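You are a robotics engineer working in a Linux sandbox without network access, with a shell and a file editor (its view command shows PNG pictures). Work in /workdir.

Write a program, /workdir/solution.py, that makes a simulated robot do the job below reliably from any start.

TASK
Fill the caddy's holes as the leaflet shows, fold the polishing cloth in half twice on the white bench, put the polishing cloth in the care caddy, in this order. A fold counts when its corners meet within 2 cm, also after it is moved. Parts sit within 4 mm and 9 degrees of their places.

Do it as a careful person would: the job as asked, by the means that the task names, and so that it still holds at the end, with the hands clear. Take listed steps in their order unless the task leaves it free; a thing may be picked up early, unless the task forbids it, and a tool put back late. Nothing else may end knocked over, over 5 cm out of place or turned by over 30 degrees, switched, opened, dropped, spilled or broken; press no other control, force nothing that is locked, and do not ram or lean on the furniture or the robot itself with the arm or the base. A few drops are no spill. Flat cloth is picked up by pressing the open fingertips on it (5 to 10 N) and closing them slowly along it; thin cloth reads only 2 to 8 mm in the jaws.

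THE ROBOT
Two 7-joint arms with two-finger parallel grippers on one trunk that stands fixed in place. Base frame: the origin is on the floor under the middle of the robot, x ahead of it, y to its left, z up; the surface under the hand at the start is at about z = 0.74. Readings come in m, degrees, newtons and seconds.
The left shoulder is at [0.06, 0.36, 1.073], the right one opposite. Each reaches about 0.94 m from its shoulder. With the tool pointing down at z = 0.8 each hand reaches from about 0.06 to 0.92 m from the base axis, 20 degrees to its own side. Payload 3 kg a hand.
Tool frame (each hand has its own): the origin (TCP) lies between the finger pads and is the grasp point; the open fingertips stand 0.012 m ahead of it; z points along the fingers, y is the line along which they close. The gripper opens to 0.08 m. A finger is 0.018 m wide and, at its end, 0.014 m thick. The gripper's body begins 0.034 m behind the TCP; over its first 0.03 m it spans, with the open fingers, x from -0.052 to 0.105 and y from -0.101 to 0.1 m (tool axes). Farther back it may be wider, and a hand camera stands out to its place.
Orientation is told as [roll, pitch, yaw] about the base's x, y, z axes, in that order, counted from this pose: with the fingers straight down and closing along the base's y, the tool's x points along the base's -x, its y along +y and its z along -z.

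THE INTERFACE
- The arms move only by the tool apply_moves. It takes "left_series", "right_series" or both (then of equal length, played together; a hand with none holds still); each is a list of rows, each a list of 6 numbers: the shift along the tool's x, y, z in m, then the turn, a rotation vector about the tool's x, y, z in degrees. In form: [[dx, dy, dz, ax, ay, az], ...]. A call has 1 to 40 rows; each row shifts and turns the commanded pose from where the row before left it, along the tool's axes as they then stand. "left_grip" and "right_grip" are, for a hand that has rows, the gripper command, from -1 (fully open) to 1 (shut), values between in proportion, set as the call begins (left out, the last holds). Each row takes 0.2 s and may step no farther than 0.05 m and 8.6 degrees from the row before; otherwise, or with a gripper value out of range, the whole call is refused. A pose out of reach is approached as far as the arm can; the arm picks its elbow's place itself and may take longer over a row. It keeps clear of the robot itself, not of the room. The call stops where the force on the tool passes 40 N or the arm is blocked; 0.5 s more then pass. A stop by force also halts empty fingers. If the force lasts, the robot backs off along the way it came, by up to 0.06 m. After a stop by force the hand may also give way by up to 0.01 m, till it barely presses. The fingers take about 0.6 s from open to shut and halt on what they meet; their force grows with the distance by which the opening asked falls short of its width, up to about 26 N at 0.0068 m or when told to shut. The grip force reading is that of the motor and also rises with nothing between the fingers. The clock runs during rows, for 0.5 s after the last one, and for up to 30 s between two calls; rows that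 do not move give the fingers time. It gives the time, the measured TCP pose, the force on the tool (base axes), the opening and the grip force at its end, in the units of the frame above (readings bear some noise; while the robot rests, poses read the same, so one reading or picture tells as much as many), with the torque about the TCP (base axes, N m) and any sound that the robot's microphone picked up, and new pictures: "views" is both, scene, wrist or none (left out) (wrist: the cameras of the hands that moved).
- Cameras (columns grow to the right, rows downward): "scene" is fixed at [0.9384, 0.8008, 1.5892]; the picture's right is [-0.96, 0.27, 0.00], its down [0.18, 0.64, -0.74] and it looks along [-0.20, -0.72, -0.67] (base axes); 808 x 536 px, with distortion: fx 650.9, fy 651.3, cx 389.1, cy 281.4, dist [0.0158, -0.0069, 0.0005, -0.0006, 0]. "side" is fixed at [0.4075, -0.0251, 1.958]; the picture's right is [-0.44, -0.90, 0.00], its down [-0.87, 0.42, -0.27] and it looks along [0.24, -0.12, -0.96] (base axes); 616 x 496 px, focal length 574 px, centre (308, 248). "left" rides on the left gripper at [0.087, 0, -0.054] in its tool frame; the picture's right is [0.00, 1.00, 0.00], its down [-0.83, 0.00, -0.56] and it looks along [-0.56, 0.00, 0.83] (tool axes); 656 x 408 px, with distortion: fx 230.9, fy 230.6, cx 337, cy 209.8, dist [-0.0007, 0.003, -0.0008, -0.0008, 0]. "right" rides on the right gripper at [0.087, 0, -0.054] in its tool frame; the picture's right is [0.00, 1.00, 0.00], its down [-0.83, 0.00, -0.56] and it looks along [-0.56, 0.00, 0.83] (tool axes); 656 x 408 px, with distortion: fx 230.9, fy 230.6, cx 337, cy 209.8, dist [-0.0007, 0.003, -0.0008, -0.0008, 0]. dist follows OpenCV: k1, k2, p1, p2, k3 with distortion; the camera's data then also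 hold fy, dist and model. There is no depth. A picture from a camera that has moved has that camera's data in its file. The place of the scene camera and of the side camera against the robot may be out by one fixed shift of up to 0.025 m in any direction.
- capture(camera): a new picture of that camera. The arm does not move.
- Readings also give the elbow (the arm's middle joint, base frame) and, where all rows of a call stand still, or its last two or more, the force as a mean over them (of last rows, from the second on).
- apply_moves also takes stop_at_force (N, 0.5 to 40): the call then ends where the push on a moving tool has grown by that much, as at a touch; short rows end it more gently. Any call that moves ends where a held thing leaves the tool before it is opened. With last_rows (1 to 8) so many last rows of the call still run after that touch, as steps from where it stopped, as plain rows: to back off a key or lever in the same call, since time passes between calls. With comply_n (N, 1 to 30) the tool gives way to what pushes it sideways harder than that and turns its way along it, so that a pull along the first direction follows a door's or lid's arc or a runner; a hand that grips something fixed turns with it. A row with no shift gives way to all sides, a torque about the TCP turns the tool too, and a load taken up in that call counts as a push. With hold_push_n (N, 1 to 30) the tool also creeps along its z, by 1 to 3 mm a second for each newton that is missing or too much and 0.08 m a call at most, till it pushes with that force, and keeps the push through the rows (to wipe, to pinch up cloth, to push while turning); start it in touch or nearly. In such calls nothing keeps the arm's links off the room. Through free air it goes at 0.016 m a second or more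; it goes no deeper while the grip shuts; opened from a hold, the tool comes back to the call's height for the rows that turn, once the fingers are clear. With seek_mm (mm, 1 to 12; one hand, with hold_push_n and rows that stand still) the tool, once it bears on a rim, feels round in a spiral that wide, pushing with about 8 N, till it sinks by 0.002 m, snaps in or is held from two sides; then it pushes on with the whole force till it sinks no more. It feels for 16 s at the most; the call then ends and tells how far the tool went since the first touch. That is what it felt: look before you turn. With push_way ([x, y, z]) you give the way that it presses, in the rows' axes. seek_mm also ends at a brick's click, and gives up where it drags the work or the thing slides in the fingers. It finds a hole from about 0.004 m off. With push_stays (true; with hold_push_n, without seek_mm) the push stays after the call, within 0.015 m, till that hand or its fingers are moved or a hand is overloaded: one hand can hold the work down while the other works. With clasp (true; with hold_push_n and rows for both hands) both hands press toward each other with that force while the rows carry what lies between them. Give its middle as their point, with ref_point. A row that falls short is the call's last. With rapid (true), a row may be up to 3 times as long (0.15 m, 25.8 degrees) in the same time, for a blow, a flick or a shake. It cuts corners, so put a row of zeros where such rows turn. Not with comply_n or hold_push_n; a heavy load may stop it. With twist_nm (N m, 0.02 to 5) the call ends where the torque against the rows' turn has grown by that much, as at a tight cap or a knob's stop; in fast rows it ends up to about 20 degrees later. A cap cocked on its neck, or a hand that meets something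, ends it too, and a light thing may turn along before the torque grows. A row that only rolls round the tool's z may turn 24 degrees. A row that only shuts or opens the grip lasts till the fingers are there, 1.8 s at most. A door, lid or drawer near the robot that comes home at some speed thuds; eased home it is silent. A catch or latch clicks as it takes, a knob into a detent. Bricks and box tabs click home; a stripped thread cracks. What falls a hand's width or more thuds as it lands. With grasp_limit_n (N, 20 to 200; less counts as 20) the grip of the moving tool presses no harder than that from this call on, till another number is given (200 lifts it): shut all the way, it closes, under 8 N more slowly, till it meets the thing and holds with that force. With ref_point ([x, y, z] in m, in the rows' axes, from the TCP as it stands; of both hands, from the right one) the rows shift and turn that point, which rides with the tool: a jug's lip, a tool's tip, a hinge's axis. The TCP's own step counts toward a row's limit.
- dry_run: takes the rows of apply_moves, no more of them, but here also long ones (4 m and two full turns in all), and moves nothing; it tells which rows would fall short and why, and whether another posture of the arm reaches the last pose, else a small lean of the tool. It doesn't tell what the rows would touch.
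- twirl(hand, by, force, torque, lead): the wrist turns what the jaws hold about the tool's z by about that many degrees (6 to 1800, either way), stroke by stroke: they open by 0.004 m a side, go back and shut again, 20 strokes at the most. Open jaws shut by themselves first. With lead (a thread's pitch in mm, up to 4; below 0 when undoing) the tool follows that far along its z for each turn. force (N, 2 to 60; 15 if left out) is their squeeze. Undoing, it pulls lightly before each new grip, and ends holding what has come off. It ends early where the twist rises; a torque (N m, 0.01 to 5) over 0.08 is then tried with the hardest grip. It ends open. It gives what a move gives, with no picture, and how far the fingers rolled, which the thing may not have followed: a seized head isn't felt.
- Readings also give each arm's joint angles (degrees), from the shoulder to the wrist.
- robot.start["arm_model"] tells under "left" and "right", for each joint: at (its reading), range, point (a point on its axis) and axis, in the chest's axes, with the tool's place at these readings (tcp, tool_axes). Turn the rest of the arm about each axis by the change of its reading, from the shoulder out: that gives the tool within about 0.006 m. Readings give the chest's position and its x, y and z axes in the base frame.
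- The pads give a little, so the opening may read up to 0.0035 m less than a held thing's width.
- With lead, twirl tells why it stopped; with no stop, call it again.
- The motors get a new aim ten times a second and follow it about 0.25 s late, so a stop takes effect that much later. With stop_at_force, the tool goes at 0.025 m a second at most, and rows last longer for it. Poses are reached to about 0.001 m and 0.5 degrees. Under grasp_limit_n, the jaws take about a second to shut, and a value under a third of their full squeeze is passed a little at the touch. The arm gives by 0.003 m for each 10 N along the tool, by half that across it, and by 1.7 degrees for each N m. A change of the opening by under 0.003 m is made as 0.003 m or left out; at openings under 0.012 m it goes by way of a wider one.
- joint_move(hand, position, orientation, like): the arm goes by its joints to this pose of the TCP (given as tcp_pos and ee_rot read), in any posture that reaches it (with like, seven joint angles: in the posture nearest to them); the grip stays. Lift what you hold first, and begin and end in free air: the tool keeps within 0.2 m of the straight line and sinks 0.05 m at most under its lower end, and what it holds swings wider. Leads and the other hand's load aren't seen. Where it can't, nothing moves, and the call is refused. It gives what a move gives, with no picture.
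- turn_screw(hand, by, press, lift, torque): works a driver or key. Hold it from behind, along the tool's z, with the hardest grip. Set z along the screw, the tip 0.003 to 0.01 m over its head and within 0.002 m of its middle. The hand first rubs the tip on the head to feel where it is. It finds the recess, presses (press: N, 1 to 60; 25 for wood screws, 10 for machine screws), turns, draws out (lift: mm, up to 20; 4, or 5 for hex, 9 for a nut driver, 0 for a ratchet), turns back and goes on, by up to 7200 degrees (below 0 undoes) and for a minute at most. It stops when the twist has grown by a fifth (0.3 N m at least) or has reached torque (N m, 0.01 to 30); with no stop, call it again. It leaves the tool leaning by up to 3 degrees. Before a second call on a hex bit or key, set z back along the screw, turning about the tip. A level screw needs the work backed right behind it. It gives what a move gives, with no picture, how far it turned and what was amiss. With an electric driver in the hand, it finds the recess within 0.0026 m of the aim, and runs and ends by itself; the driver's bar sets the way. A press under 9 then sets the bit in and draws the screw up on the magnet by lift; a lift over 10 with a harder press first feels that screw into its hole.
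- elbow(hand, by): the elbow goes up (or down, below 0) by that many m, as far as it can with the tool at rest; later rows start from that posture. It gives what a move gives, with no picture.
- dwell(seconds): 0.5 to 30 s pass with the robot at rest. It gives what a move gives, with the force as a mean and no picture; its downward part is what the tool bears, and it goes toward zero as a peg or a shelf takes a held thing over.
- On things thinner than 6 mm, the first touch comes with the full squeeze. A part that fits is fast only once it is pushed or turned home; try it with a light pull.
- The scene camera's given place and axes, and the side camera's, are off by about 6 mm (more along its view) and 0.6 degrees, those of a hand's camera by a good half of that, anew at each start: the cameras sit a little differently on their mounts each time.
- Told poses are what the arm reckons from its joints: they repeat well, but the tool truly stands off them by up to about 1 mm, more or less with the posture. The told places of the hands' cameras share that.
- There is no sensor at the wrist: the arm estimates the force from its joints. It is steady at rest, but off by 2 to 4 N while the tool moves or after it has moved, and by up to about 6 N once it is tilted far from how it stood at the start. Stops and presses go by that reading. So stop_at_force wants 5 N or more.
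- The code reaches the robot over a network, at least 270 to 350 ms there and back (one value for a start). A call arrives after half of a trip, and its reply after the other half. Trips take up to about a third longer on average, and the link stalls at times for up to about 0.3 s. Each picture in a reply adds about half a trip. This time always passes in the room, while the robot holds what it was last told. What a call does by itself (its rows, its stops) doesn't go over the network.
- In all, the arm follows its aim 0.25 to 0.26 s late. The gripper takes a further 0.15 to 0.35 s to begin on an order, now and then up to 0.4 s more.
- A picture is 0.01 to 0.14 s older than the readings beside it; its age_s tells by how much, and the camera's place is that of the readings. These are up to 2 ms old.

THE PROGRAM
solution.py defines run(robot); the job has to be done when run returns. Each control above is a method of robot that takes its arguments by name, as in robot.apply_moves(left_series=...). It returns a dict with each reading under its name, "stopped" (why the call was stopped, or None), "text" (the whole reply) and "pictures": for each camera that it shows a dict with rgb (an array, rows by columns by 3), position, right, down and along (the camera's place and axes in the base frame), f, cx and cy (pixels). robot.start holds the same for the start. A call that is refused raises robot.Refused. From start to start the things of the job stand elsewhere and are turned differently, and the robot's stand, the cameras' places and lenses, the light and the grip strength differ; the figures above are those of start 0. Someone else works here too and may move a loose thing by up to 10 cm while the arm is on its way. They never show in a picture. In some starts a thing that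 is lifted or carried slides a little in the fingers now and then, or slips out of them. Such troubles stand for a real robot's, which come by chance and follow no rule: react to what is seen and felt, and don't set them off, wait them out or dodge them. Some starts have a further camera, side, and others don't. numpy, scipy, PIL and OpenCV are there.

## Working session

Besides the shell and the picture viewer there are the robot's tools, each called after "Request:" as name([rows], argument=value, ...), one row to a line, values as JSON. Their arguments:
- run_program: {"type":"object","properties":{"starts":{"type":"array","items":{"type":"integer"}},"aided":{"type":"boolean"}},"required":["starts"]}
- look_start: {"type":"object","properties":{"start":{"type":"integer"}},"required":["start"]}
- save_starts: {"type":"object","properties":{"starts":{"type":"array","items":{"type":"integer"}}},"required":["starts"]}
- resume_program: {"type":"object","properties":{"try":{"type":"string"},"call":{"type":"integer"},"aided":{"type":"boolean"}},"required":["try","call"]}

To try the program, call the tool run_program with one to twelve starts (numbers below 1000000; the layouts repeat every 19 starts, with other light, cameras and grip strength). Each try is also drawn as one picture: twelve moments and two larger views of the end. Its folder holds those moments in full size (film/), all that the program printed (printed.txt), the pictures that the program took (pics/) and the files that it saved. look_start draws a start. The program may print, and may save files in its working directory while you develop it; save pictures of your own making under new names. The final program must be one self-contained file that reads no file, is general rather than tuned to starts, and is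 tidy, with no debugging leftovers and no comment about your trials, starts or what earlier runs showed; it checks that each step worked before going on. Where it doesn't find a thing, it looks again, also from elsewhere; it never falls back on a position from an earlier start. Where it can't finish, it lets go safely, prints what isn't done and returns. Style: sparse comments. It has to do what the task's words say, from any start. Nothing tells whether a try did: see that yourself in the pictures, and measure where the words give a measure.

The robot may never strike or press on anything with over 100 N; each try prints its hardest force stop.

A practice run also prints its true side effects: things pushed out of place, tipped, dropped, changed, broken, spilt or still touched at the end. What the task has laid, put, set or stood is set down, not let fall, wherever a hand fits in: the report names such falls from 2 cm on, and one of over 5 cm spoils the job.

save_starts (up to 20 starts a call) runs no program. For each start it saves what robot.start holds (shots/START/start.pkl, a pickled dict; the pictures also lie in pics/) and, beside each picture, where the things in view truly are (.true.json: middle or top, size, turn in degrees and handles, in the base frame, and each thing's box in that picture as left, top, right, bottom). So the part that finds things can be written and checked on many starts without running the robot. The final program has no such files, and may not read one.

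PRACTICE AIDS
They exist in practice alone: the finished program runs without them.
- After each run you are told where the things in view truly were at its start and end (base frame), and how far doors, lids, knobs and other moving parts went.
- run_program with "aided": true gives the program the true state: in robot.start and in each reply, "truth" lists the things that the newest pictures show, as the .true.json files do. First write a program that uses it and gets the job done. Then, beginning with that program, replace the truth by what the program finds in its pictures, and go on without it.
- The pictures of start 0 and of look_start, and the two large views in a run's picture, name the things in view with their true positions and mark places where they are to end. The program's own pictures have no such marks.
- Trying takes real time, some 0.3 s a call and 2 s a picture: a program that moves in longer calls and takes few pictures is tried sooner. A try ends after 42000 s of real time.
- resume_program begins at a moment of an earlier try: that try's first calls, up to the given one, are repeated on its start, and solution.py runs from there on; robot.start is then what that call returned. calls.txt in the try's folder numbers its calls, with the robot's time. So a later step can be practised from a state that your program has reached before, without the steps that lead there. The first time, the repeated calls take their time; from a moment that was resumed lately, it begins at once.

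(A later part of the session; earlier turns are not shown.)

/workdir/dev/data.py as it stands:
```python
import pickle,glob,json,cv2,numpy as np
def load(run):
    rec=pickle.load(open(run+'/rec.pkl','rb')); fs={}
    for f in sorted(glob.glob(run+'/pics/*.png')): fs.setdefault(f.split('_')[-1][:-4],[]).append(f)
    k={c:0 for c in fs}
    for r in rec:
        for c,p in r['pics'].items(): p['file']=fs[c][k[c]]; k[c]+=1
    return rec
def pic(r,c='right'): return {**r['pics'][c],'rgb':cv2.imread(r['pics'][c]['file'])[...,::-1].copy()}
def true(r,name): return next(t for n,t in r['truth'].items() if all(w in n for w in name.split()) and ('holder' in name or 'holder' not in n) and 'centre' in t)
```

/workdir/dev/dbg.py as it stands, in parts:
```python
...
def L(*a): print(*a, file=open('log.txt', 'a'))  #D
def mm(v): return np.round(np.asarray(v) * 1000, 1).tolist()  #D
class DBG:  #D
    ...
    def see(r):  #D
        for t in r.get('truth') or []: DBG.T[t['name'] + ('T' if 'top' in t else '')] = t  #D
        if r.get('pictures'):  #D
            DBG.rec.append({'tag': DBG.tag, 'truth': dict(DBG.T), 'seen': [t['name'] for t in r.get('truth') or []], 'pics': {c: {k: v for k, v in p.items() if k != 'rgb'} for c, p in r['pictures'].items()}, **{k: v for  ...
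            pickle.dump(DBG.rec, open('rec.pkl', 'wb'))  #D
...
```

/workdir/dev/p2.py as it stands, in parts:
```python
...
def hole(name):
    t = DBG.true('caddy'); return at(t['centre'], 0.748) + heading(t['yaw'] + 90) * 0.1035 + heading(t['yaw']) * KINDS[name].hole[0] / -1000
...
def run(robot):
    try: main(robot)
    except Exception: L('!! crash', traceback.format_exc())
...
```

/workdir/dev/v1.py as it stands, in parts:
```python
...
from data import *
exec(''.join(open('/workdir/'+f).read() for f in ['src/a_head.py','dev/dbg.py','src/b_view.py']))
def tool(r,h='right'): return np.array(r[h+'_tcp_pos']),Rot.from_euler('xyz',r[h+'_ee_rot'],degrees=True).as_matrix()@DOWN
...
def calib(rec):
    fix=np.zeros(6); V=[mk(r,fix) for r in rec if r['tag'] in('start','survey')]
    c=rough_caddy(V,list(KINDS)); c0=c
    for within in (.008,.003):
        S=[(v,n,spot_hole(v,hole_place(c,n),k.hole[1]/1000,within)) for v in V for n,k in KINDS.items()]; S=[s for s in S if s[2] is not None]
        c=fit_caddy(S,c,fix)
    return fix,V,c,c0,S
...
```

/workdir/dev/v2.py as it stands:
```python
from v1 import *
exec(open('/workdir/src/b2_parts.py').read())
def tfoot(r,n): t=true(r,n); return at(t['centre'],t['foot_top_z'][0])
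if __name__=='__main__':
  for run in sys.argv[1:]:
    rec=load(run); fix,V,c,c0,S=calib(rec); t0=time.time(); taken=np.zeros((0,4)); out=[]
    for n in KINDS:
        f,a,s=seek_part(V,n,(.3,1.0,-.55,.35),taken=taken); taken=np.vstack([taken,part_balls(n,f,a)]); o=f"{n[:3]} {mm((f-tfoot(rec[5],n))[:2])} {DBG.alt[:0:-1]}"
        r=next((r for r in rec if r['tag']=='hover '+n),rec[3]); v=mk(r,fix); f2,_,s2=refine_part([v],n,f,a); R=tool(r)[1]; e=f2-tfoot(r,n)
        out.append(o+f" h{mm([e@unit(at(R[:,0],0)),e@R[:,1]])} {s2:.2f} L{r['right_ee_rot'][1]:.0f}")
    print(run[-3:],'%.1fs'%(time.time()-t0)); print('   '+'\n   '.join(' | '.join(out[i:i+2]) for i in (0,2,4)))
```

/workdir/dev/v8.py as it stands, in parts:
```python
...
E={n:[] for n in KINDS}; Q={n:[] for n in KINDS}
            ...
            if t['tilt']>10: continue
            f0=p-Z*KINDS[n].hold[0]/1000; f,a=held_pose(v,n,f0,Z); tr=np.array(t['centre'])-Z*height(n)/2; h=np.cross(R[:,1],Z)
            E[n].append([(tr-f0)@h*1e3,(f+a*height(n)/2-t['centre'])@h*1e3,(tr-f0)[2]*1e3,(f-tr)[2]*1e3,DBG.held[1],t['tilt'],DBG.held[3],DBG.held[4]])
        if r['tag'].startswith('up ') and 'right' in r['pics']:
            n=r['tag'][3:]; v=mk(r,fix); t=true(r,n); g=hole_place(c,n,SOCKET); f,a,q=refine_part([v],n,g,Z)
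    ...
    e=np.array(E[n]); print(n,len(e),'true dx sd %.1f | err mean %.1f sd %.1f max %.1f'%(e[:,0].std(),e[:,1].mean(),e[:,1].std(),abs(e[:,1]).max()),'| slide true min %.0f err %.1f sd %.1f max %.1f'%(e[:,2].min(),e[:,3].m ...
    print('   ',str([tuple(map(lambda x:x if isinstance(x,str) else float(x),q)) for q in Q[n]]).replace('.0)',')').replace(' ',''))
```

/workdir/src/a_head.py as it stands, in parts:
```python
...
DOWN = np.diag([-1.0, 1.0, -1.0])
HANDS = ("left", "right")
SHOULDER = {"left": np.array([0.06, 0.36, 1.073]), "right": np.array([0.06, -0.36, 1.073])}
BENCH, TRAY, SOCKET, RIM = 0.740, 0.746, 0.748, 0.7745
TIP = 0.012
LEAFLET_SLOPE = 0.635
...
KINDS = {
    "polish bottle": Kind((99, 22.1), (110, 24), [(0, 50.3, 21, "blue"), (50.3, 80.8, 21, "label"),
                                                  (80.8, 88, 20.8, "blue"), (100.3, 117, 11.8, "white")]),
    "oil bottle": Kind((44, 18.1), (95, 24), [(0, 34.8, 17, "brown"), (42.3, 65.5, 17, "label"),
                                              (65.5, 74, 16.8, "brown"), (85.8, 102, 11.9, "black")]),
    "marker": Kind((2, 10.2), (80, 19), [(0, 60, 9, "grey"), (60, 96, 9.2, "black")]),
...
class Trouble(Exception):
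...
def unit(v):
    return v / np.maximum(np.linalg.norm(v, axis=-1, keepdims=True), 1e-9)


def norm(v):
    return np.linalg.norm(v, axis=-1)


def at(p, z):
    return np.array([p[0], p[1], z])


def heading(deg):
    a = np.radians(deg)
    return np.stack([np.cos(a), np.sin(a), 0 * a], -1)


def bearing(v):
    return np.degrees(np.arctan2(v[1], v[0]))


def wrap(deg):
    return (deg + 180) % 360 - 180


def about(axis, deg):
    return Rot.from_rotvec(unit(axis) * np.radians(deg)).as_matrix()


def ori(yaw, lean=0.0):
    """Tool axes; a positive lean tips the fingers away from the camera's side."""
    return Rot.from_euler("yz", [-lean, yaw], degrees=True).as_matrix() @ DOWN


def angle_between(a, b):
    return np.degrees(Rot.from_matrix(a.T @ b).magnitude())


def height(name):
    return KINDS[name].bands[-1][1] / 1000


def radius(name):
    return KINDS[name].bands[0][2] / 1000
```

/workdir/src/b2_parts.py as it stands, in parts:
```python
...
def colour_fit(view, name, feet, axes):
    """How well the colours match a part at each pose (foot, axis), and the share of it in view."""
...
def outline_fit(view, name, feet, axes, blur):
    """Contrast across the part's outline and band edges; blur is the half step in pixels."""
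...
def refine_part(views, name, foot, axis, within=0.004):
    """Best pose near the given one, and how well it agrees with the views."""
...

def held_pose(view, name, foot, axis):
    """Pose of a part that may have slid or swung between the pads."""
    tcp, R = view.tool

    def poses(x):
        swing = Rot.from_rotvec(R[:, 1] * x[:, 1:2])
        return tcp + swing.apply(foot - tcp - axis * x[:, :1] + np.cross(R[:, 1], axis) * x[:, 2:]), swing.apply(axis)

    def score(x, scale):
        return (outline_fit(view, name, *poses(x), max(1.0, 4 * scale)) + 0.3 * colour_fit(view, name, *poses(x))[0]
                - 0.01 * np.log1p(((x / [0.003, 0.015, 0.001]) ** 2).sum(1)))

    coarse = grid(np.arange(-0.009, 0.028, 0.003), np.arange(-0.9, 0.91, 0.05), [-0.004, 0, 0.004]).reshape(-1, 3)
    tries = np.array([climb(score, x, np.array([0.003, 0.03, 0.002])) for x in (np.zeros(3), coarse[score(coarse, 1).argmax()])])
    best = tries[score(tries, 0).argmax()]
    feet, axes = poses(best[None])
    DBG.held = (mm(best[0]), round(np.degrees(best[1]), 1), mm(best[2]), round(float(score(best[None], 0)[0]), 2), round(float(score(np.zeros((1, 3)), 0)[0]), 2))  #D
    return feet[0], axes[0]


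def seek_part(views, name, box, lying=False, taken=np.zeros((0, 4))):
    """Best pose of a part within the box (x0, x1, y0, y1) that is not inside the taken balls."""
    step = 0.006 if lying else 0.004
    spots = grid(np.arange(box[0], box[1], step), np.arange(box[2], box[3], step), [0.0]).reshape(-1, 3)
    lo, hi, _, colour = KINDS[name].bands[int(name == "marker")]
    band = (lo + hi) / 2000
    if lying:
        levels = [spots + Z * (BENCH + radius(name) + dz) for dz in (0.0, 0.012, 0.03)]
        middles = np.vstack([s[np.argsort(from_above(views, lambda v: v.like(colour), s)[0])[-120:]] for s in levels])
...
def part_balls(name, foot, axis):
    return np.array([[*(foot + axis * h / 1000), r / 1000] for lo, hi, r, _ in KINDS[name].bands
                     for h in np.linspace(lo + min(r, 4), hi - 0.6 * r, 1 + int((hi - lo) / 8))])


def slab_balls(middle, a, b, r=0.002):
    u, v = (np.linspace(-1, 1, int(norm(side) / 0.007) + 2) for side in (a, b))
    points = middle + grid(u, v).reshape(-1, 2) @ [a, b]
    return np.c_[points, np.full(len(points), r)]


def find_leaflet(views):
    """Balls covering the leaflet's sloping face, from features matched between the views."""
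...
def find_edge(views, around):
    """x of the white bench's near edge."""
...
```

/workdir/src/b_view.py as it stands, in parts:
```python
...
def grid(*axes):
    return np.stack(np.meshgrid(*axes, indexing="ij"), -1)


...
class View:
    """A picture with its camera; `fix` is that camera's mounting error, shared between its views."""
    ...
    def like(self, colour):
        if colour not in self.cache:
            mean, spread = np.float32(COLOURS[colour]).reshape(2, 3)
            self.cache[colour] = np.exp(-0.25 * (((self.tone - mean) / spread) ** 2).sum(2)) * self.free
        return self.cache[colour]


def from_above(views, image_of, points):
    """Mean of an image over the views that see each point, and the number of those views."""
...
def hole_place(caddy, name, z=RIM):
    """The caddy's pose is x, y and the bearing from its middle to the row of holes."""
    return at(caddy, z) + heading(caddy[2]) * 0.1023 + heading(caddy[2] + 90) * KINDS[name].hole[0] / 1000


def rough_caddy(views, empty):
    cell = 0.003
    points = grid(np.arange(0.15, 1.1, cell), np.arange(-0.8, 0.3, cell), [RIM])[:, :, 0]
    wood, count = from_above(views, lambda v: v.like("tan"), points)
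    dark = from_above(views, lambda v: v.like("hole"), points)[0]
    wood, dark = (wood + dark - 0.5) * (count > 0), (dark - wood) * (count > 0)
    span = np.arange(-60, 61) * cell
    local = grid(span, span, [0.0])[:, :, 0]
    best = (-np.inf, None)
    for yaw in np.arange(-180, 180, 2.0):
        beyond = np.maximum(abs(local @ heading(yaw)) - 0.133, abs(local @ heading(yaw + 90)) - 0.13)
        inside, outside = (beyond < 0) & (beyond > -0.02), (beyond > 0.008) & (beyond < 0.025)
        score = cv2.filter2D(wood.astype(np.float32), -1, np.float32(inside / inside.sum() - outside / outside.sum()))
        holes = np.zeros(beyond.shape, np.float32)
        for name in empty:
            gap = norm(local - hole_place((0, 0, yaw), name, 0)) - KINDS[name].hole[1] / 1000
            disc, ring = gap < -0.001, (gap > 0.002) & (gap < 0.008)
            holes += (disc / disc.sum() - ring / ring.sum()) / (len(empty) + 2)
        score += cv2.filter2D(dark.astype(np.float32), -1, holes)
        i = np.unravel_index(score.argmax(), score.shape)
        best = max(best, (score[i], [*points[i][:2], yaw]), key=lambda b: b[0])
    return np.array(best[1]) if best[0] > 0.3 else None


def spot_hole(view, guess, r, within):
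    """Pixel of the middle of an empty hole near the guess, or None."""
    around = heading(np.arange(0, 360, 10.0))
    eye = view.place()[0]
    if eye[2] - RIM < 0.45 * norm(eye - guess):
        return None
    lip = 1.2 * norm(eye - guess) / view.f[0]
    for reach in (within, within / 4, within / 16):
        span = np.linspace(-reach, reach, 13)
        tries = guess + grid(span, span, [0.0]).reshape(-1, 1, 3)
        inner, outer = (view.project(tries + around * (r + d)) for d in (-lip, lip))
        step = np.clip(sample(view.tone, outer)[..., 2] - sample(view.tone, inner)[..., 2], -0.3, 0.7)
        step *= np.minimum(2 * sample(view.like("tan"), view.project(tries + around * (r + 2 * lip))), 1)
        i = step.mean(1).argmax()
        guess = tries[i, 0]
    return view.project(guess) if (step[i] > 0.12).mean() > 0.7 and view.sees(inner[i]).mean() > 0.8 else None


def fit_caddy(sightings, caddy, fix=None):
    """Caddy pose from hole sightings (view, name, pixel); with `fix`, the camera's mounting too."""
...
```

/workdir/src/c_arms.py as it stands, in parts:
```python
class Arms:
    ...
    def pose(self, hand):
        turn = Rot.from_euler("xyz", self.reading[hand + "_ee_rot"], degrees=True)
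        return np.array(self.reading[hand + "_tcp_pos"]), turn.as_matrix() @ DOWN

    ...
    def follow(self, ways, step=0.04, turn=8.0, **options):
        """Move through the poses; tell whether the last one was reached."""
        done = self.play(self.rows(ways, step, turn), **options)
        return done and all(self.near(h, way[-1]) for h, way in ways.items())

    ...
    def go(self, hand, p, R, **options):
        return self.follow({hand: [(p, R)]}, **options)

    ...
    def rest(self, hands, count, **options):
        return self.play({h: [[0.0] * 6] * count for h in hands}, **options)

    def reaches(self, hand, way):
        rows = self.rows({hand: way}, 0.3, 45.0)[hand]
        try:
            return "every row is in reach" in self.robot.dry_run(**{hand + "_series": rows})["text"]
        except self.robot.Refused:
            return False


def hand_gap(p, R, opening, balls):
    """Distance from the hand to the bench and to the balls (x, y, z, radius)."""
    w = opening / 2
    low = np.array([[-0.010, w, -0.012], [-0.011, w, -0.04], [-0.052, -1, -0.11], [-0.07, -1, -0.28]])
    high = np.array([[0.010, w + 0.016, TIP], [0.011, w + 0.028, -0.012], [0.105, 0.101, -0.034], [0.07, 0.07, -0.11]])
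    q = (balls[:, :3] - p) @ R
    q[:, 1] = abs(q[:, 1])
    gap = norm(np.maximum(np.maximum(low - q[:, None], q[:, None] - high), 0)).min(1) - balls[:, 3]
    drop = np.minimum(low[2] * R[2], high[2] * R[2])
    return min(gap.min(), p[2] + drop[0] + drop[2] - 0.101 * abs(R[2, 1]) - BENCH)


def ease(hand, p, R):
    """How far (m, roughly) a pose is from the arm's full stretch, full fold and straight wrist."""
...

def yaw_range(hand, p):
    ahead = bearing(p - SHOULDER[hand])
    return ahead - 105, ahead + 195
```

```bash
cd /workdir; python - <<'EOF'
import re
s=open('src/b2_parts.py').read()
i=s.index('def held_pose'); j=s.index('def seek_part(')
new='''def held_pose(view, name, foot, axis, swings):
    """Pose of a part that may have slid, or also swung, between the pads."""
    tcp, R = view.tool
    tries = grid(np.arange(-0.006, 0.034, 0.001), np.arange(-50, 51) * 0.02 if swings else [0.0]).reshape(-1, 2)
    swing = Rot.from_rotvec(R[:, 1] * tries[:, 1:])
    feet, axes = tcp + swing.apply(foot - tcp - axis * tries[:, :1]), swing.apply(axis)
    score = outline_fit(view, name, feet, axes, 2.0) + 0.5 * colour_fit(view, name, feet, axes)[0]
    i = (score - 0.02 * np.log1p(((tries / [0.002, 0.015]) ** 2).sum(1))).argmax()
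    DBG.held = (mm(tries[i, 0]), round(np.degrees(tries[i, 1]), 1), 0, round(float(score[i]), 2), round(float(score[norm(tries).argmin()]), 2))  #D
    return feet[i], axes[i]


'''
s=s[:i]+new+s[j:]; open('src/b2_parts.py','w').write(s)
s=open('dev/v8.py').read()
s=s.replace("held_pose(v,n,f0,Z)","held_pose(v,n,f0,Z,len(sys.argv)>1)").replace("if r['tag'].startswith('up ') and","if 0 and").replace("    print('   ',str(","    0 and print('   ',str(")
s=s.replace("            E[n].append(","            if abs((f-tr)[2])>.005 or abs((tr-f0)[2])>.005 or abs(DBG.held[1])>2: print(run[-3:],n,mm(tr-f0),DBG.held)\n            E[n].append(")
open('dev/v8.py','w').write(s)
EOF
cd dev; (python v8.py > /tmp/a.txt &  python v8.py 1 > /tmp/b.txt; wait); cat /tmp/a.txt; echo; cat /tmp/b.txt
```

```text
190 red crayon [0.6, 0.1, -19.1] (18.0, np.float64(0.0), 0, 0.66, 0.36)
192 brush [0.2, 1.7, -13.6] (2.0, np.float64(0.0), 0, 0.58, 0.51)
208 brush [-0.2, 0.5, -11.5] (10.0, np.float64(0.0), 0, 0.71, 0.5)
polish bottle 16 true dx sd 0.5 | err mean -0.2 sd 0.5 max 1.2 | slide true min -3 err 0.6 sd 1.1 max 2.7 | tilt 0.0 sd 0.0 max 0.0 true 1.0 q 0.42 0.42
oil bottle 16 true dx sd 0.7 | err mean -0.1 sd 0.7 max 1.3 | slide true min -1 err -0.1 sd 1.3 max 2.6 | tilt 0.0 sd 0.0 max 0.0 true 1.0 q 0.33 0.33
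marker 17 true dx sd 0.6 | err mean 0.1 sd 0.6 max 1.4 | slide true min -3 err -0.3 sd 1.1 max 2.4 | tilt 0.0 sd 0.0 max 0.0 true 1.0 q 0.55 0.46
brush 17 true dx sd 0.7 | err mean -0.1 sd 0.7 max 1.7 | slide true min -14 err 0.7 sd 2.8 max 11.6 | tilt 0.0 sd 0.0 max 0.0 true 1.0 q 0.43 0.43
red crayon 16 true dx sd 0.7 | err mean -0.2 sd 0.7 max 1.2 | slide true min -19 err -0.4 sd 1.4 max 3.4 | tilt 0.0 sd 0.0 max 0.0 true 1.0 q 0.39 0.35
yellow crayon 17 true dx sd 0.9 | err mean 0.3 sd 0.9 max 1.9 | slide true min -1 err 0.6 sd 0.6 max 1.7 | tilt 0.0 sd 0.0 max 0.0 true 2.0 q 0.28 0.25

190 red crayon [0.6, 0.1, -19.1] (19.0, np.float64(-1.1), 0, 0.69, 0.36)
192 brush [0.2, 1.7, -13.6] (2.0, np.float64(0.0), 0, 0.58, 0.51)
197 yellow crayon [0.3, 1.3, -0.4] (-2.0, np.float64(-2.3), 0, 0.51, 0.44)
208 brush [-0.2, 0.5, -11.5] (10.0, np.float64(0.0), 0, 0.71, 0.5)
polish bottle 16 true dx sd 0.5 | err mean 0.2 sd 0.5 max 1.2 | slide true min -3 err 0.3 sd 1.0 max 2.5 | tilt -0.4 sd 0.5 max 1.1 true 1.0 q 0.51 0.42
oil bottle 16 true dx sd 0.7 | err mean -0.1 sd 0.7 max 1.3 | slide true min -1 err -0.2 sd 1.2 max 2.6 | tilt -0.1 sd 0.6 max 1.1 true 1.0 q 0.33 0.33
marker 17 true dx sd 0.6 | err mean 0.4 sd 0.7 max 1.5 | slide true min -3 err -0.7 sd 1.1 max 3.4 | tilt -0.5 sd 0.5 max 1.1 true 1.0 q 0.55 0.46
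brush 17 true dx sd 0.7 | err mean -0.1 sd 0.6 max 1.7 | slide true min -14 err 0.7 sd 2.8 max 11.6 | tilt 0.0 sd 0.5 max 1.1 true 1.0 q 0.43 0.43
red crayon 16 true dx sd 0.7 | err mean -0.1 sd 0.7 max 1.2 | slide true min -19 err -0.4 sd 1.4 max 3.4 | tilt -0.1 sd 0.3 max 1.1 true 1.0 q 0.39 0.35
yellow crayon 17 true dx sd 0.9 | err mean 0.3 sd 0.9 max 1.9 | slide true min -1 err 0.6 sd 0.7 max 2.4 | tilt -0.1 sd 0.5 max 2.3 true 2.0 q 0.28 0.25
```

```bash
cd /workdir; python - <<'EOF'
s=open('src/b2_parts.py').read()
s=s.replace("def held_pose(view, name, foot, axis, swings):","def held_pose(view, name, foot, axis):").replace("may have slid, or also swung, between","may have slid or swung between").replace(" * 0.02 if swings else [0.0])"," * 0.02)")
open('src/b2_parts.py','w').write(s)

s=open('src/c_arms.py').read()
i=s.index('def yaw_range')
s=s[:i]+'''def yaw_range(hand, p):
    middle = bearing(p - SHOULDER[hand]) + (45 if hand == "right" else -45)
    return middle - 150, middle + 150


def sweep(hand, a, b, turn=45.0, step=1.0):
    """Poses from a to b that roll the wrist the way its range allows."""
    ends = []
    for p, R in (a, b):
        lean = Rot.from_rotvec(unit(np.cross(R[:, 2], Z)) * np.arccos(np.clip(-R[2, 2], -1, 1)))
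        middle = np.mean(yaw_range(hand, p))
        yaw = middle + wrap(bearing(-lean.inv().apply(R[:, 0])) - middle)
        ends.append(np.r_[p, lean.as_rotvec(degrees=True) @ about(Z, yaw), yaw])
    change = ends[1] - ends[0]
    count = int(max(norm(change[3:]) / turn, norm(change[:3]) / step)) + 2
    return [(x[:3], about(Z, x[6]) @ about(x[3:6], norm(x[3:6])) @ DOWN) for x in np.linspace(*ends, count)]
'''
open('src/c_arms.py','w').write(s)

s=open('src/b_view.py').read()
i=s.index('def rough_caddy'); j=s.index('def spot_hole')
s=s[:i]+'''def find_box(views, z, size, yaws, holes=(), avoid=None):
    """Rough pose (x, y, yaw) of a wooden box whose top lies at z and has the holes (x, y, radius)."""
    cell = 0.003
    points = grid(np.arange(0.15, 1.1, cell), np.arange(-0.8, 0.45, cell), [z])[:, :, 0]
    wood, count = from_above(views, lambda v: v.like("tan"), points)
    dark = from_above(views, lambda v: v.like("hole"), points)[0]
    wood, dark = (wood + dark - 0.5) * (count > 0), (dark - wood) * (count > 0)
    span = np.arange(-60, 61) * cell
    best = (-np.inf, None)
    for yaw in yaws:
        local = grid(span, span) @ about(Z, yaw)[:2, :2]
        beyond = (abs(local) - np.array(size) / 2).max(2)
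        inside, outside = (beyond < 0) & (beyond > -0.02), (beyond > 0.008) & (beyond < 0.025)
        score = cv2.filter2D(wood.astype(np.float32), -1, np.float32(inside / inside.sum() - outside / outside.sum()))
        pattern = np.zeros(beyond.shape, np.float32)
        for x, y, r in holes:
            gap = norm(local - [x, y]) - r
            disc, ring = gap < -0.001, (gap > 0.002) & (gap < 0.008)
            pattern += (disc / disc.sum() - ring / ring.sum()) / (len(holes) + 2)
        score += cv2.filter2D(dark.astype(np.float32), -1, pattern)
        if avoid is not None:
            score[avoid(points)] = -1
        i = np.unravel_index(score.argmax(), score.shape)
        best = max(best, (score[i], [*points[i][:2], yaw]), key=lambda b: b[0])
    DBG.box = best[0]  #D
    return np.array(best[1]) if best[0] > 0.3 else None


def rough_caddy(views, empty, yaw=None):
    holes = [(*hole_place((0, 0, 0), name)[:2], KINDS[name].hole[1] / 1000) for name in empty]
    return find_box(views, RIM, CADDY, np.arange(-180, 180, 2.0) if yaw is None else yaw + np.arange(-40, 41, 2.0), holes)


def find_holder(views, caddy):
    return find_box(views, HOLDER_TOP, HOLDER, np.arange(-90, 90, 3.0),
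                    avoid=lambda p: (abs((p - at(caddy, 0)) @ about(Z, caddy[2])[:, :2]) < 0.15).all(-1))


'''+s[j:]
open('src/b_view.py','w').write(s)
s=open('src/a_head.py').read()
s=s.replace("BENCH, TRAY, SOCKET, RIM = 0.740, 0.746, 0.748, 0.7745\n","BENCH, TRAY, SOCKET, HOLDER_TOP, RIM = 0.740, 0.746, 0.748, 0.760, 0.7745\nCADDY, HOLDER = (0.266, 0.26), (0.164, 0.036)\n")
open('src/a_head.py','w').write(s)
EOF
cat > dev/v9.py <<'EOF'
from v2 import *
for run in sys.argv[1:]:
    rec=load(run); fix,V,c,c0,S=calib(rec); q=DBG.box; t0=time.time(); h=find_holder(V,c); t=true(rec[5],'holder')
    print(run[-3:],'%.2f'%q,mm(c[:2]-true(rec[5],'caddy')['centre'][:2]),'holder %.2f'%DBG.box,h is not None and (mm(h[:2]-t['centre'][:2]),round((h[2]-t['yaw'])%180-90)),'%.1fs'%(time.time()-t0))
EOF
cd dev; (python v9.py ../runs/019_* >/tmp/a.txt & python v9.py ../runs/020_* > /tmp/b.txt; wait); cat /tmp/a.txt /tmp/b.txt
```

```text
190 1.70 [-0.1, 1.3] holder 0.71 ([2.0, -2.0], 0) 1.2s
191 1.53 [-0.1, 0.7] holder 0.73 ([2.0, -2.0], 0) 1.3s
192 1.54 [-0.4, 1.8] holder 0.75 ([2.0, -4.0], 1) 1.2s
193 1.46 [-0.8, 0.2] holder 0.76 ([1.0, -3.0], 0) 1.2s
194 1.32 [1.8, 0.0] holder 0.71 ([1.0, 1.0], 1) 1.3s
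195 1.32 [-0.4, 0.2] holder 0.80 ([411.0, -157.0], 17) 1.3s
196 1.57 [0.0, 0.5] holder 0.73 ([435.0, -83.0], 13) 1.2s
197 1.42 [-1.3, 0.4] holder 0.72 ([1.0, -1.0], 0) 1.1s
198 1.50 [-1.5, -0.5] holder 0.66 ([-2.0, -6.0], -4) 1.1s
199 1.32 [-1.0, 0.0] holder 0.74 ([402.0, -131.0], 22) 1.2s
200 1.33 [0.1, 0.3] holder 0.61 ([355.0, -571.0], -48) 1.3s
201 1.61 [-1.3, 0.4] holder 0.66 ([9.0, -5.0], 1) 1.3s
202 1.26 [-0.3, 0.2] holder 0.58 ([378.0, -216.0], -61) 1.2s
203 1.40 [0.1, 1.1] holder 0.74 ([-1.0, -4.0], 0) 1.2s
204 1.59 [0.1, 0.6] holder 0.70 ([408.0, -38.0], -19) 1.4s
205 1.48 [-0.4, 0.4] holder 0.65 ([-387.0, -505.0], 70) 1.3s
206 1.48 [-0.8, 0.8] holder 0.74 ([3.0, -9.0], 0) 1.2s
207 1.62 [-1.1, 0.8] holder 0.70 ([1.0, -7.0], -3) 1.1s
208 1.55 [-0.3, -0.1] holder 0.74 ([1.0, -2.0], 1) 1.2s
```

```bash
cd /workdir; python - <<'EOF'
s=open('src/b_view.py').read()
i=s.index('def find_holder'); j=s.index('def spot_hole')
s=s[:i]+'''def find_holder(views, caddy, last):
    return find_box(views, HOLDER_TOP, HOLDER, last[2] + np.arange(-39, 40, 3.0), avoid=lambda p: (
        (norm(p[..., :2] - last[:2]) > 0.12) | (abs((p - at(caddy, 0)) @ about(Z, caddy[2])[:, :2]) < 0.145).all(-1)))


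'''+s[j:]
open('src/b_view.py','w').write(s)
EOF
cat > src/d_bench.py <<'EOF'


PARK = {"left": (np.array([0.5, 0.48, 1.06]), ori(-60)), "right": (np.array([0.5, -0.48, 1.06]), ori(60))}
SURVEY = [((0.62, -0.02, 1.04), -65), ((0.66, 0, 1.04), 0), ((0.66, -0.3, 1.04), 0), ((0.66, -0.26, 1.04), 90),
          ((0.7, -0.2, 1.05), 170)]
BENCH_BOX = (0.3, 1.0, -0.55, 0.4)


class Bench(Arms):
    """What is known of the things on the bench, and moving and looking among them."""

    def __init__(self, robot):
        super().__init__(robot)
        self.fix = {h: np.zeros(6) for h in HANDS}
        self.parts, self.seated = {}, []
        self.caddy = self.holder = self.leaflet = self.edge = None

    def view(self, hand):
        return View(self.reading["pictures"][hand], self.fix[hand], self.pose(hand), self.width(hand))

    def balls(self, skip=None):
        poses = {**self.parts, **{n: (hole_place(self.caddy, n, SOCKET), Z) for n in self.seated}}
        balls = [part_balls(n, *pose) for n, pose in poses.items() if n != skip]
        if self.caddy is not None:
            middle, row, side = at(self.caddy, RIM - 0.002), heading(self.caddy[2]), heading(self.caddy[2] + 90)
            balls += [slab_balls(middle + row * 0.102, row * 0.03, side * 0.128), slab_balls(middle - row * 0.131, row * 0.002, side * 0.128)]
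            balls += [slab_balls(middle + side * s, row * 0.131, side * 0.002) for s in (-0.127, 0.127)]
        if self.holder is not None:
            balls.append(slab_balls(at(self.holder, HOLDER_TOP - 0.002), heading(self.holder[2]) * 0.081, heading(self.holder[2] + 90) * 0.017))
        return np.vstack(balls + [[[0, 0, 0, 0]] if self.leaflet is None else self.leaflet])

    def travel(self, hand, p, R, load=None, **options):
        """Cross at the lowest clear height; load is a held part with its foot and axis in tool axes."""
        here, turned = self.pose(hand)
        balls = self.balls(load and load[0])
        own = load and part_balls(*load)[::2]

        def clear(q, B):
            near = balls[norm(balls[:, :3] - q) < 0.3]
            if load and len(near):
                held = q + own[:, :3] @ B.T
                if (norm(held[:, None] - near[:, :3]) - own[:, 3:] - near[:, 3]).min() < 0.025:
                    return False
            return hand_gap(q, B, 0.05, near) > 0.018

        for z in np.arange(min(here[2], p[2]), 1.1, 0.01):
            ends = (at(here, max(z, here[2])), turned), (at(p, max(z, p[2])), R)
            if all(clear(*pose) for pose in sweep(hand, *ends, 10, 0.02)[1:-1]):
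                break
        else:
            ends = (at(here, 1.1), turned), (at(p, 1.1), R)
        return self.follow({hand: sweep(hand, *ends) + [(p, R)] * 3}, **options)

    def park(self, hand):
        if not self.near(hand, PARK[hand], 0.03):
            self.shift([hand], Z * max(0.0, 0.96 - self.pose(hand)[0][2]))
            self.travel(hand, *PARK[hand], grip=0.08)

    def look(self, stands, load=None, hand="right"):
        self.park("left" if hand == "right" else "right")
        views = []
        for p, yaw in stands:
            p, R = np.array(p), ori(yaw, -5)
            while ease(hand, p, R) < 0.02 and p[0] > 0.4:
                p = p - unit(at(p - SHOULDER[hand], 0)) * 0.01
            while hand_gap(p, R, 0.08, self.balls()) < 0.03:
                p = p + [-0.01, 0, 0.005]
            if not self.travel(hand, p, R, load, grip=None if load else 0.08, views="wrist"):
                self.rest([hand], 2, views="wrist")
            views.append(self.view(hand))
        return views

    def look_at(self, spot, load=None, z=0.98):
        yaws = (-50, 40, 130)
        return self.look([(at(spot - heading(yaw) * 0.05, z), yaw) for yaw in yaws], load)

    def survey(self):
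        views = [self.view("right")]
        for shift in (0, -0.08, 0.08):
            views += self.look([(np.add(p, [0, shift, 0]), yaw) for p, yaw in SURVEY])
            self.leaflet = find_leaflet(views) if self.leaflet is None else self.leaflet
            if self.find_caddy(views, calibrate=True) or self.find_caddy(views, rough_caddy(views, KINDS), True):
                self.locate(views, BENCH_BOX, [n for n in KINDS if n not in self.parts])
                self.edge = find_edge(views, 0.0)
                if len(self.parts) == len(KINDS) and self.leaflet is not None and self.edge:
                    break
        else:
            raise Trouble("the caddy, its parts, the leaflet and the bench's edge were not all found")
        marker, brush = self.parts["marker"][0], self.parts["brush"][0]
        self.holder = np.r_[(0.75 * marker + 0.25 * brush)[:2], bearing(brush - marker)]

    def find_caddy(self, views, guess=None, calibrate=False):
        """Update the caddy's pose from its empty holes; tell whether they are where expected."""
        caddy = self.caddy if guess is None else guess
        if caddy is None:
            return False
        empty = [n for n in KINDS if n not in self.seated]
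        for within in (0.008, 0.003):
            seen = [(v, n, spot_hole(v, hole_place(caddy, n), KINDS[n].hole[1] / 1000, within)) for v in views for n in empty]
            seen = [s for s in seen if s[2] is not None]
            if len({s[1] for s in seen}) < (len(empty) + 1) // 2:
                return False
            caddy = fit_caddy(seen, caddy, self.fix["right"] if calibrate else None)
        self.caddy = caddy
        return True

    def locate(self, views, box, names):
        """Find the parts, standing or lying; return those that were found."""
        found = []
        for name in names:
            taken = [part_balls(n, *self.parts[n]) for n in self.parts if n in found or n not in names]
            taken += [part_balls(n, hole_place(self.caddy, n, SOCKET), Z) for n in self.seated]
            taken = np.vstack(taken + [[[0, 0, 0, 0]] if self.leaflet is None else self.leaflet])
            best = seek_part(views, name, box, False, taken)
            if best[2] < 0.53:
                best = max(best, seek_part(views, name, box, True, taken), key=lambda b: b[2])
            DBG.part('locate', name, *best)  #D
            if best[2] > 0.45:
                self.parts[name] = best[:2]
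                found.append(name)
        return found

    def search(self, name, spot):
        """Look for a part around the spot, and failing that over the whole bench."""
        DBG.tag = 'search ' + name  #D
        self.parts.pop(name, None)
        for wide in (False, True, False, True):
            views = self.look(SURVEY) if wide else self.look_at(spot)
            self.find_caddy(views)
            box = BENCH_BOX if wide else (spot[0] - 0.2, spot[0] + 0.2, spot[1] - 0.2, spot[1] + 0.2)
            if not self.locate(views, box, [name]):
                continue
            foot, axis = self.parts[name]
            middle = foot + axis * height(name) / 2
            if axis[2] > 0.99 and not wide:
                return
            spot, views = middle, self.look_at(middle, z=0.94)
            if self.locate(views, (spot[0] - 0.08, spot[0] + 0.08, spot[1] - 0.08, spot[1] + 0.08), [name]):
                return
            del self.parts[name]
        raise Trouble(f"the {name} was not found")
EOF
cat > src/e_fill.py <<'EOF'


# lean: of the hand when the part stands upright; foot: the part's foot in tool axes.
Grip = namedtuple("Grip", "lean foot")
Stance = namedtuple("Stance", "score p R foot axis")
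PROBES = [(0, 0), (2.5, 0), (-2.5, 0), (0, 2.5), (0, -2.5), (2.6, 2.6), (-2.6, -2.6), (2.6, -2.6), (-2.6, 2.6),
          (5, 0), (-5, 0), (0, 5), (0, -5)]


def grips(name, axis):
    hold = Z * KINDS[name].hold[0] / 1000
    if axis[2] > 0.99:
        return [Grip(lean, -hold @ ori(0, lean)) for lean in (0, -12, 12, -24, 24, -36, 32, -48, 42, 52)]
    found = []
    for lean in (48, 58, -62, -70, -78, 75, -88, 88):
        tilt = np.radians(90 - abs(lean))
        short = max(0.0, TIP * np.cos(tilt) + 0.01 * np.sin(tilt) + 0.001 - radius(name))
        found.append(Grip(lean, (X * short * np.sign(lean) - hold) @ ori(0, lean)))
    return found


def stances(hand, foot, axis, grip, opening, balls):
    """Hand poses that have the part at this pose, the roomiest first."""
    if axis[2] > 0.99:
        turns = [ori(yaw, grip.lean) for yaw in np.arange(*yaw_range(hand, foot), 10)]
    else:
        turns = [about(np.cross(Z, axis), np.degrees(np.arccos(axis[2]))) @ ori(bearing(axis) + 180 * (grip.lean < 0), grip.lean)]
    near, found = balls[norm(balls[:, :3] - foot) < 0.35], []
    for R in turns:
        p = foot - R @ grip.foot
        slack = min(ease(hand, p, R), ease(hand, p + Z * 0.1, R))
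        gap = hand_gap(p, R, opening, near) if slack > 0.002 else -1
        if gap > 0:
            found.append(Stance(min(gap, 0.018) + 2 * min(gap, 0.008) + 0.3 * min(slack, 0.05), p, R, foot, axis))
    return sorted(found, key=lambda s: -s.score)


class Filler(Bench):
    """Puts the parts into the caddy's holes."""

    def free_spots(self, balls):
        spots = grid(np.arange(self.edge + 0.1, 0.72, 0.03), np.arange(-0.15, 0.26, 0.03), [BENCH]).reshape(-1, 3)
        room = norm(spots[:, None, :2] - balls[:, :2]).min(1)
        room[norm(spots[:, :2] - self.caddy[:2]) < 0.2] = 0
        return spots[np.argsort(0.1 * norm(spots - [0.6, 0, BENCH]) - np.minimum(room, 0.12))[:2]]

    def destinations(self, hand, name, grip):
        """Stances at the part's hole, or else at a free spot where it can be gripped anew."""
        balls, opening = self.balls(name), KINDS[name].hold[1] / 1000 + 0.012
        found = stances(hand, hole_place(self.caddy, name, SOCKET), Z, grip, opening, balls)
        if found:
            return found
        spots = self.free_spots(balls)
        goals = [(s, Z, 0.1) for s in spots]
        if abs(grip.lean) > 55:
            goals += [(spots[0] + Z * radius(name) - heading(a) * 0.05, heading(a), 0.2) for a in (-60, -90, -120)]
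        found = [s._replace(score=s.score - cost) for foot, axis, cost in goals for s in stances(hand, foot, axis, grip, opening, balls)]
        return sorted(found, key=lambda s: -s.score)

    def route(self, hand, stops):
        way, last = [], self.pose(hand)
        for stop in stops:
            way += sweep(hand, (at(last[0], max(last[0][2], 0.95)), last[1]), (at(stop.p, 0.95), stop.R), 90) + [(stop.p, stop.R)]
            last = stop.p, stop.R
        return way

    def plan(self, name):
        foot, axis = self.parts[name]
        balls, opening = self.balls(name), KINDS[name].hold[1] / 1000 + 0.022
        for hand in ("right", "left"):
            options = []
            for grip in grips(name, axis):
                sources = stances(hand, foot, axis, grip, opening, balls)
                for goal in self.destinations(hand, name, grip)[:12] if sources else []:
                    for source in sources:
                        turning = len(sweep(hand, source[1:3], goal[1:3], 30)) + len(sweep(hand, self.pose(hand), source[1:3], 30)) / 2
                        options.append((source.score + goal.score - 1e-4 * abs(grip.lean) - 6e-4 * turning, grip, source, goal))
            options.sort(key=lambda o: -o[0])
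            while options:
                _, grip, source, goal = options[0]
                if self.reaches(hand, self.route(hand, [source, goal])):
                    L('# plan', name, hand, grip.lean, round(source.score, 3), round(goal.score, 3), goal.foot)  #D
                    return hand, grip, source
                L('# no reach', hand, grip.lean)  #D
                bad = 2 if not self.reaches(hand, self.route(hand, [source])) else 3
                options = [o for o in options if o[1] is not grip or angle_between(o[bad].R, options[0][bad].R) > 25]
        raise Trouble(f"no way was found to grip the {name}")

    def pick(self, name, checked):
        """Grip the part; return the hand and the grip, or None if it is not where it was seen."""
        hand, grip, stance = self.plan(name)
        width, p, R = KINDS[name].hold[1] / 1000, stance.p, stance.R
        DBG.tag = 'hover ' + name  #D
        self.park("left" if hand == "right" else "right")
        if not self.travel(hand, at(p, max(0.895, p[2] + 0.06)), R, grip=width + 0.022, views="wrist"):
            return None
        foot, _, quality = refine_part([self.view(hand)], name, stance.foot, stance.axis)
        DBG.part('hover', name, foot, _, quality)  #D
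        off = norm(foot - stance.foot)
        if quality < (0.15 if checked else 0.3) or (off > (0.003 if hand == "right" else 0.008) and not checked):
            return None
        if hand == "right" and stance.axis[2] > 0.99 and off < 0.003:
            p = p + (foot - stance.foot) / 2
        DBG.tag = 'down ' + name  #D
        if self.go(hand, p, R, step=0.02, stop_at_force=12) or self.go(hand, p, R, step=0.005, stop_at_force=8):
            self.rest([hand], 1, grip=0.0)
            if abs(self.width(hand) - width + 0.001) < 0.005:
                return hand, grip
            self.rest([hand], 1, grip=width + 0.022)
        self.shift([hand], Z * 0.08, step=0.02)
        return None

    def holds(self, hand):
        return self.width(hand) > 0.008 and "left the tool" not in (self.reading["stopped"] or "")

    def carry(self, hand, name, grip):
        """Bring the part over its destination; return the stance there, or None if the part was lost."""
        DBG.tag = 'carry ' + name  #D
        self.shift([hand], Z * 0.035, step=0.012)
        for attempt in range(6):
            if not self.holds(hand):
                return None
            load = (name, grip.foot, Z @ ori(0, grip.lean))
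            goals = sorted(self.destinations(hand, name, grip)[:12], key=lambda s: 6e-4 * len(sweep(hand, self.pose(hand), s[1:3], 30)) - s.score)
            goal = next((s for s in goals if self.reaches(hand, self.route(hand, [s]))), None)
            if goal is None:
                break
            ahead = unit(np.cross(goal.R[:, 1], Z))
            if not self.travel(hand, goal.p + Z * 0.11 + ahead * 0.03, goal.R, load, views="wrist"):
                continue
            view = self.view(hand)
            p, R = view.tool
            foot, axis = held_pose(view, name, p + R @ load[1], R @ load[2])
            DBG.part('held %s' % (DBG.held,), name, foot, axis, 0)  #D
            swing = np.degrees(np.arcsin(np.cross(R @ load[2], axis) @ R[:, 1]))
            if abs(swing) > 3:
                grip = Grip(grip.lean + swing, (foot - p) @ R)
                continue
            slide = (p + R @ load[1] - foot) @ axis
            goal = goal._replace(p=goal.p + goal.axis * slide * (slide > 0.004))
            if goal.foot[2] != SOCKET or hand == "left":
                return goal
            before = self.caddy
            if not self.find_caddy([view]):
                self.shift([hand], Z * 0.06)
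                views = self.look_at(hole_place(self.caddy, name), load, 1.03)
                self.find_caddy(views) or self.find_caddy(views, rough_caddy(views, [n for n in KINDS if n not in self.seated], before[2]))
                if attempt < 1 or norm(self.caddy[:2] - before[:2]) > 0.008:
                    continue
                self.travel(hand, goal.p + Z * 0.11, goal.R, load)
            hole = hole_place(self.caddy, name, SOCKET)
            DBG.hole(name, hole)  #D
            return goal._replace(p=goal.p + hole - goal.foot, foot=hole) if self.holds(hand) else None
        if self.holds(hand):
            raise Trouble(f"the {name} could not be brought to its hole")
        return None

    def sink(self, hand, p, R, rim):
        """Lower the held part toward p till it bears on something; return the height left over p."""
        for _ in range(3):
            self.go(hand, p - Z * 0.004, R, step=0.003, stop_at_force=6)
            left = self.pose(hand)[0][2] - p[2]
            if not 0.004 < left < rim - 0.005 or not self.holds(hand):
                break
        return left

    def set_down(self, hand, name, goal):
        """Lower the part into its hole, feeling round the rim for it, or onto the bench."""
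        DBG.tag = 'in ' + name  #D
        rim = RIM - SOCKET if goal.foot[2] == SOCKET else 0.02
        ahead, start = unit(np.cross(goal.R[:, 1], Z)), rim + 0.005
        self.follow({hand: [(goal.p + Z * z, goal.R) for z in (0.11, rim + 0.025)]}, step=0.025)
        for a, b in PROBES:
            if not self.holds(hand):
                return False
            aim = goal.p + (ahead * a + goal.R[:, 1] * b) / 1000
            if self.pose(hand)[0][2] < aim[2] + start:
                self.go(hand, at(self.pose(hand)[0], aim[2] + start), goal.R)
            self.go(hand, aim + Z * start, goal.R, step=0.005, stop_at_force=8)
            left = self.sink(hand, aim, goal.R, start - 0.005)
            L('# probe', name, a, b, mm(left))  #D
            if left < start - 0.014 or goal.foot[2] != SOCKET:
                return self.holds(hand)
            start = max(start, left + 0.006)
        return False

    def stow(self, name):
        checked = False
        for _ in range(8):
            spot = self.parts[name][0]
            if self.parts[name][1][2] > 0.99 and norm((spot - hole_place(self.caddy, name))[:2]) < 0.004:
                del self.parts[name]
                self.seated.append(name)
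                return
            held = self.pick(name, checked)
            if held:
                hand, grip = held
                del self.parts[name]
                for _ in range(3):
                    goal = self.carry(hand, name, grip)
                    if not goal or self.set_down(hand, name, goal) or not self.holds(hand):
                        break
                else:
                    raise Trouble(f"the {name} did not go into its hole")
                spot, placed = self.pose(hand)[0], self.holds(hand)
                DBG.tag = 'up ' + name  #D
                self.rest([hand], 1, grip=KINDS[name].hold[1] / 1000 + 0.012)
                self.go(hand, at(spot, max(0.91, spot[2] + 0.03)), self.pose(hand)[1], step=0.025, views="wrist")
                if placed:
                    self.parts[name], spot = (goal.foot, goal.axis), goal.foot
                    if spot[2] == SOCKET and refine_part([self.view(hand)], name, spot, Z, 0.002)[2] > 0.22:
                        continue
            self.search(name, spot)
            checked = True
        raise Trouble(f"the {name} could not be stowed")
EOF
cat > dev/z_parts.py <<'EOF'


def run(robot):
    try:
        job = Filler(robot); DBG.tag = 'start'; DBG.see(robot.start); DBG.tag = 'survey'
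        job.survey()
        for name in KINDS:
            job.stow(name); DBG.part('## seated %.0f' % job.reading['clock'], name, hole_place(job.caddy, name, SOCKET), Z, 0)
        job.park('right')
    except Exception: L('!! crash', traceback.format_exc())
EOF
cat >> dev/dbg.py <<'EOF'
    @staticmethod  #D
    def part(tag, name, foot, axis, q):  #D
        try: t = DBG.true(name); e = mm(foot + axis * height(name) / 2 - t['centre']), t['tilt']  #D
        except Exception: e = foot  #D
        L('#', tag, name, e, None if axis is None else round(axis[2], 2), round(q, 2))  #D
    @staticmethod  #D
    def hole(name, p):  #D
        if DBG.T: t = DBG.true('caddy'); L('# hole', name, mm((p - hole_place((*t['centre'][:2], t['yaw'] + 90), name))[:2]))  #D
EOF
cat > dev/build.sh <<'EOF'
#!/bin/bash
# build.sh TAIL...  -> dev build;  build.sh final -> clean program
cd /workdir
if [ "$1" = final ]; then cat src/*.py | grep -v '#D$' > solution.py
else cat src/a_head.py dev/dbg.py $(ls src/*.py | grep -v -e a_head -e z_run) "$@" > solution.py; fi
python -m py_compile solution.py && wc -l solution.py
EOF
chmod +x dev/build.sh
python - <<'EOF'
s=open('/workdir/src/c_arms.py').read()
s=s.replace("return min(gap.min(), p[2]","return min(gap.min(initial=1), p[2]")
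open('/workdir/src/c_arms.py','w').write(s)
EOF
dev/build.sh dev/z_parts.py; ls src
```

```text
956 solution.py
a_head.py
b2_parts.py
b_view.py
c_arms.py
d_bench.py
e_fill.py
```

```bash
cd /workdir; mv src/b_view.py src/b1_view.py; sed -i 's/b_view.py/b1_view.py/' dev/v1.py; python - <<'EOF'
s=open('/workdir/src/d_bench.py').read()
s=s.replace("""            self.find_caddy(views)
            box = BENCH""","""            self.find_caddy(views)
            hole = hole_place(self.caddy, name, SOCKET)
            if refine_part(views, name, hole, Z, 0.002)[2] > 0.33:
                self.parts[name] = hole, Z
                return
            box = BENCH""")
open('/workdir/src/d_bench.py','w').write(s)
EOF
dev/build.sh dev/z_parts.py
```

```text
960 solution.py
```

Request:
run_program(starts=[209,225], aided=true)

```text
start 209: the program ran to its end; ended at 321 s after 109 calls; force stops 0; side effects: none; picture: runs/021_start209/film.png
truly, at the start (base frame, m): care caddy middle [0.638, -0.278, 0.758], turned -7.0 degrees; polish bottle middle [0.828, -0.116, 0.798], turned 39.0 degrees; oil bottle middle [0.828, -0.025, 0.791], turned 158.0 degrees; yellow wax crayon middle [0.697, -0.075, 0.776], turned 56.0 degrees; touch-up marker middle [0.55, -0.072, 0.794], turned -99.0 degrees; red wax crayon middle [0.752, -0.045, 0.776], turned -83.0 degrees; stencil brush middle [0.633, -0.085, 0.797], turned -99.0 degrees; polishing cloth middle [0.68, 0.175, 0.74], its own corners [[0.505, 0.312, 0.741], [0.543, 0.012, 0.741], [0.845, 0.044, 0.741], [0.807, 0.343, 0.741]], 100% lying open; white bench top [0.81, -0.015, 0.74], turned -90.0 degrees; care caddy top [0.635, -0.307, 0.746], turned -7.0 degrees; marker holder middle [0.571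, -0.075, 0.75], turned -99.0 degrees
truly, at the end (base frame, m): care caddy middle [0.638, -0.278, 0.758], turned -7.0 degrees; polish bottle middle [0.552, -0.166, 0.806], turned 35.0 degrees; oil bottle middle [0.606, -0.17, 0.799], turned -65.0 degrees; yellow wax crayon middle [0.759, -0.189, 0.784], turned -76.0 degrees; touch-up marker middle [0.65, -0.176, 0.796], turned 158.0 degrees; red wax crayon middle [0.721, -0.186, 0.784], turned 156.0 degrees; stencil brush middle [0.684, -0.18, 0.799], turned -128.0 degrees; polishing cloth middle [0.68, 0.175, 0.74], its own corners [[0.505, 0.312, 0.741], [0.543, 0.012, 0.741], [0.845, 0.044, 0.741], [0.807, 0.343, 0.741]], 100% lying open; white bench top [0.81, -0.015, 0.74], turned -90.0 degrees; care caddy top [0.635, -0.307, 0.746], turned -7.0 degrees

start 225: the program ran to its end; ended at 316 s after 121 calls; force stops 0; side effects: none; picture: runs/021_start225/film.png
truly, at the start (base frame, m): care caddy middle [0.69, -0.203, 0.758], turned 99.0 degrees; polish bottle middle [0.804, 0.055, 0.798], turned 53.0 degrees; oil bottle middle [0.88, 0.03, 0.791], turned -42.0 degrees; yellow wax crayon middle [0.777, -0.018, 0.776], turned 133.0 degrees; touch-up marker middle [0.6, 0.017, 0.794], turned -75.0 degrees; red wax crayon middle [0.738, 0.076, 0.776], turned 124.0 degrees; stencil brush middle [0.682, 0.038, 0.797], turned -75.0 degrees; polishing cloth middle [0.726, 0.249, 0.74], its own corners [[0.56, 0.396, 0.741], [0.579, 0.094, 0.741], [0.882, 0.107, 0.741], [0.864, 0.409, 0.741]], 100% lying open; white bench top [0.86, 0.085, 0.74], turned -90.0 degrees; care caddy top [0.719, -0.199, 0.746], turned 99.0 degrees; marker holder middle [0.621, 0.022, 0.75], turned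 -75.0 degrees
truly, at the end (base frame, m): care caddy middle [0.69, -0.203, 0.758], turned 99.0 degrees; polish bottle middle [0.602, -0.316, 0.806], turned -171.0 degrees; oil bottle middle [0.596, -0.262, 0.799], turned -147.0 degrees; yellow wax crayon middle [0.572, -0.111, 0.784], turned -7.0 degrees; touch-up marker middle [0.589, -0.221, 0.796], turned -116.0 degrees; red wax crayon middle [0.578, -0.15, 0.784], turned 72.0 degrees; stencil brush middle [0.583, -0.184, 0.799], turned -80.0 degrees; polishing cloth middle [0.726, 0.249, 0.74], its own corners [[0.56, 0.396, 0.741], [0.579, 0.094, 0.741], [0.882, 0.107, 0.741], [0.864, 0.409, 0.741]], 100% lying open; white bench top [0.86, 0.085, 0.74], turned -90.0 degrees; care caddy top [0.719, -0.199, 0.746], turned 99.0 degrees
```

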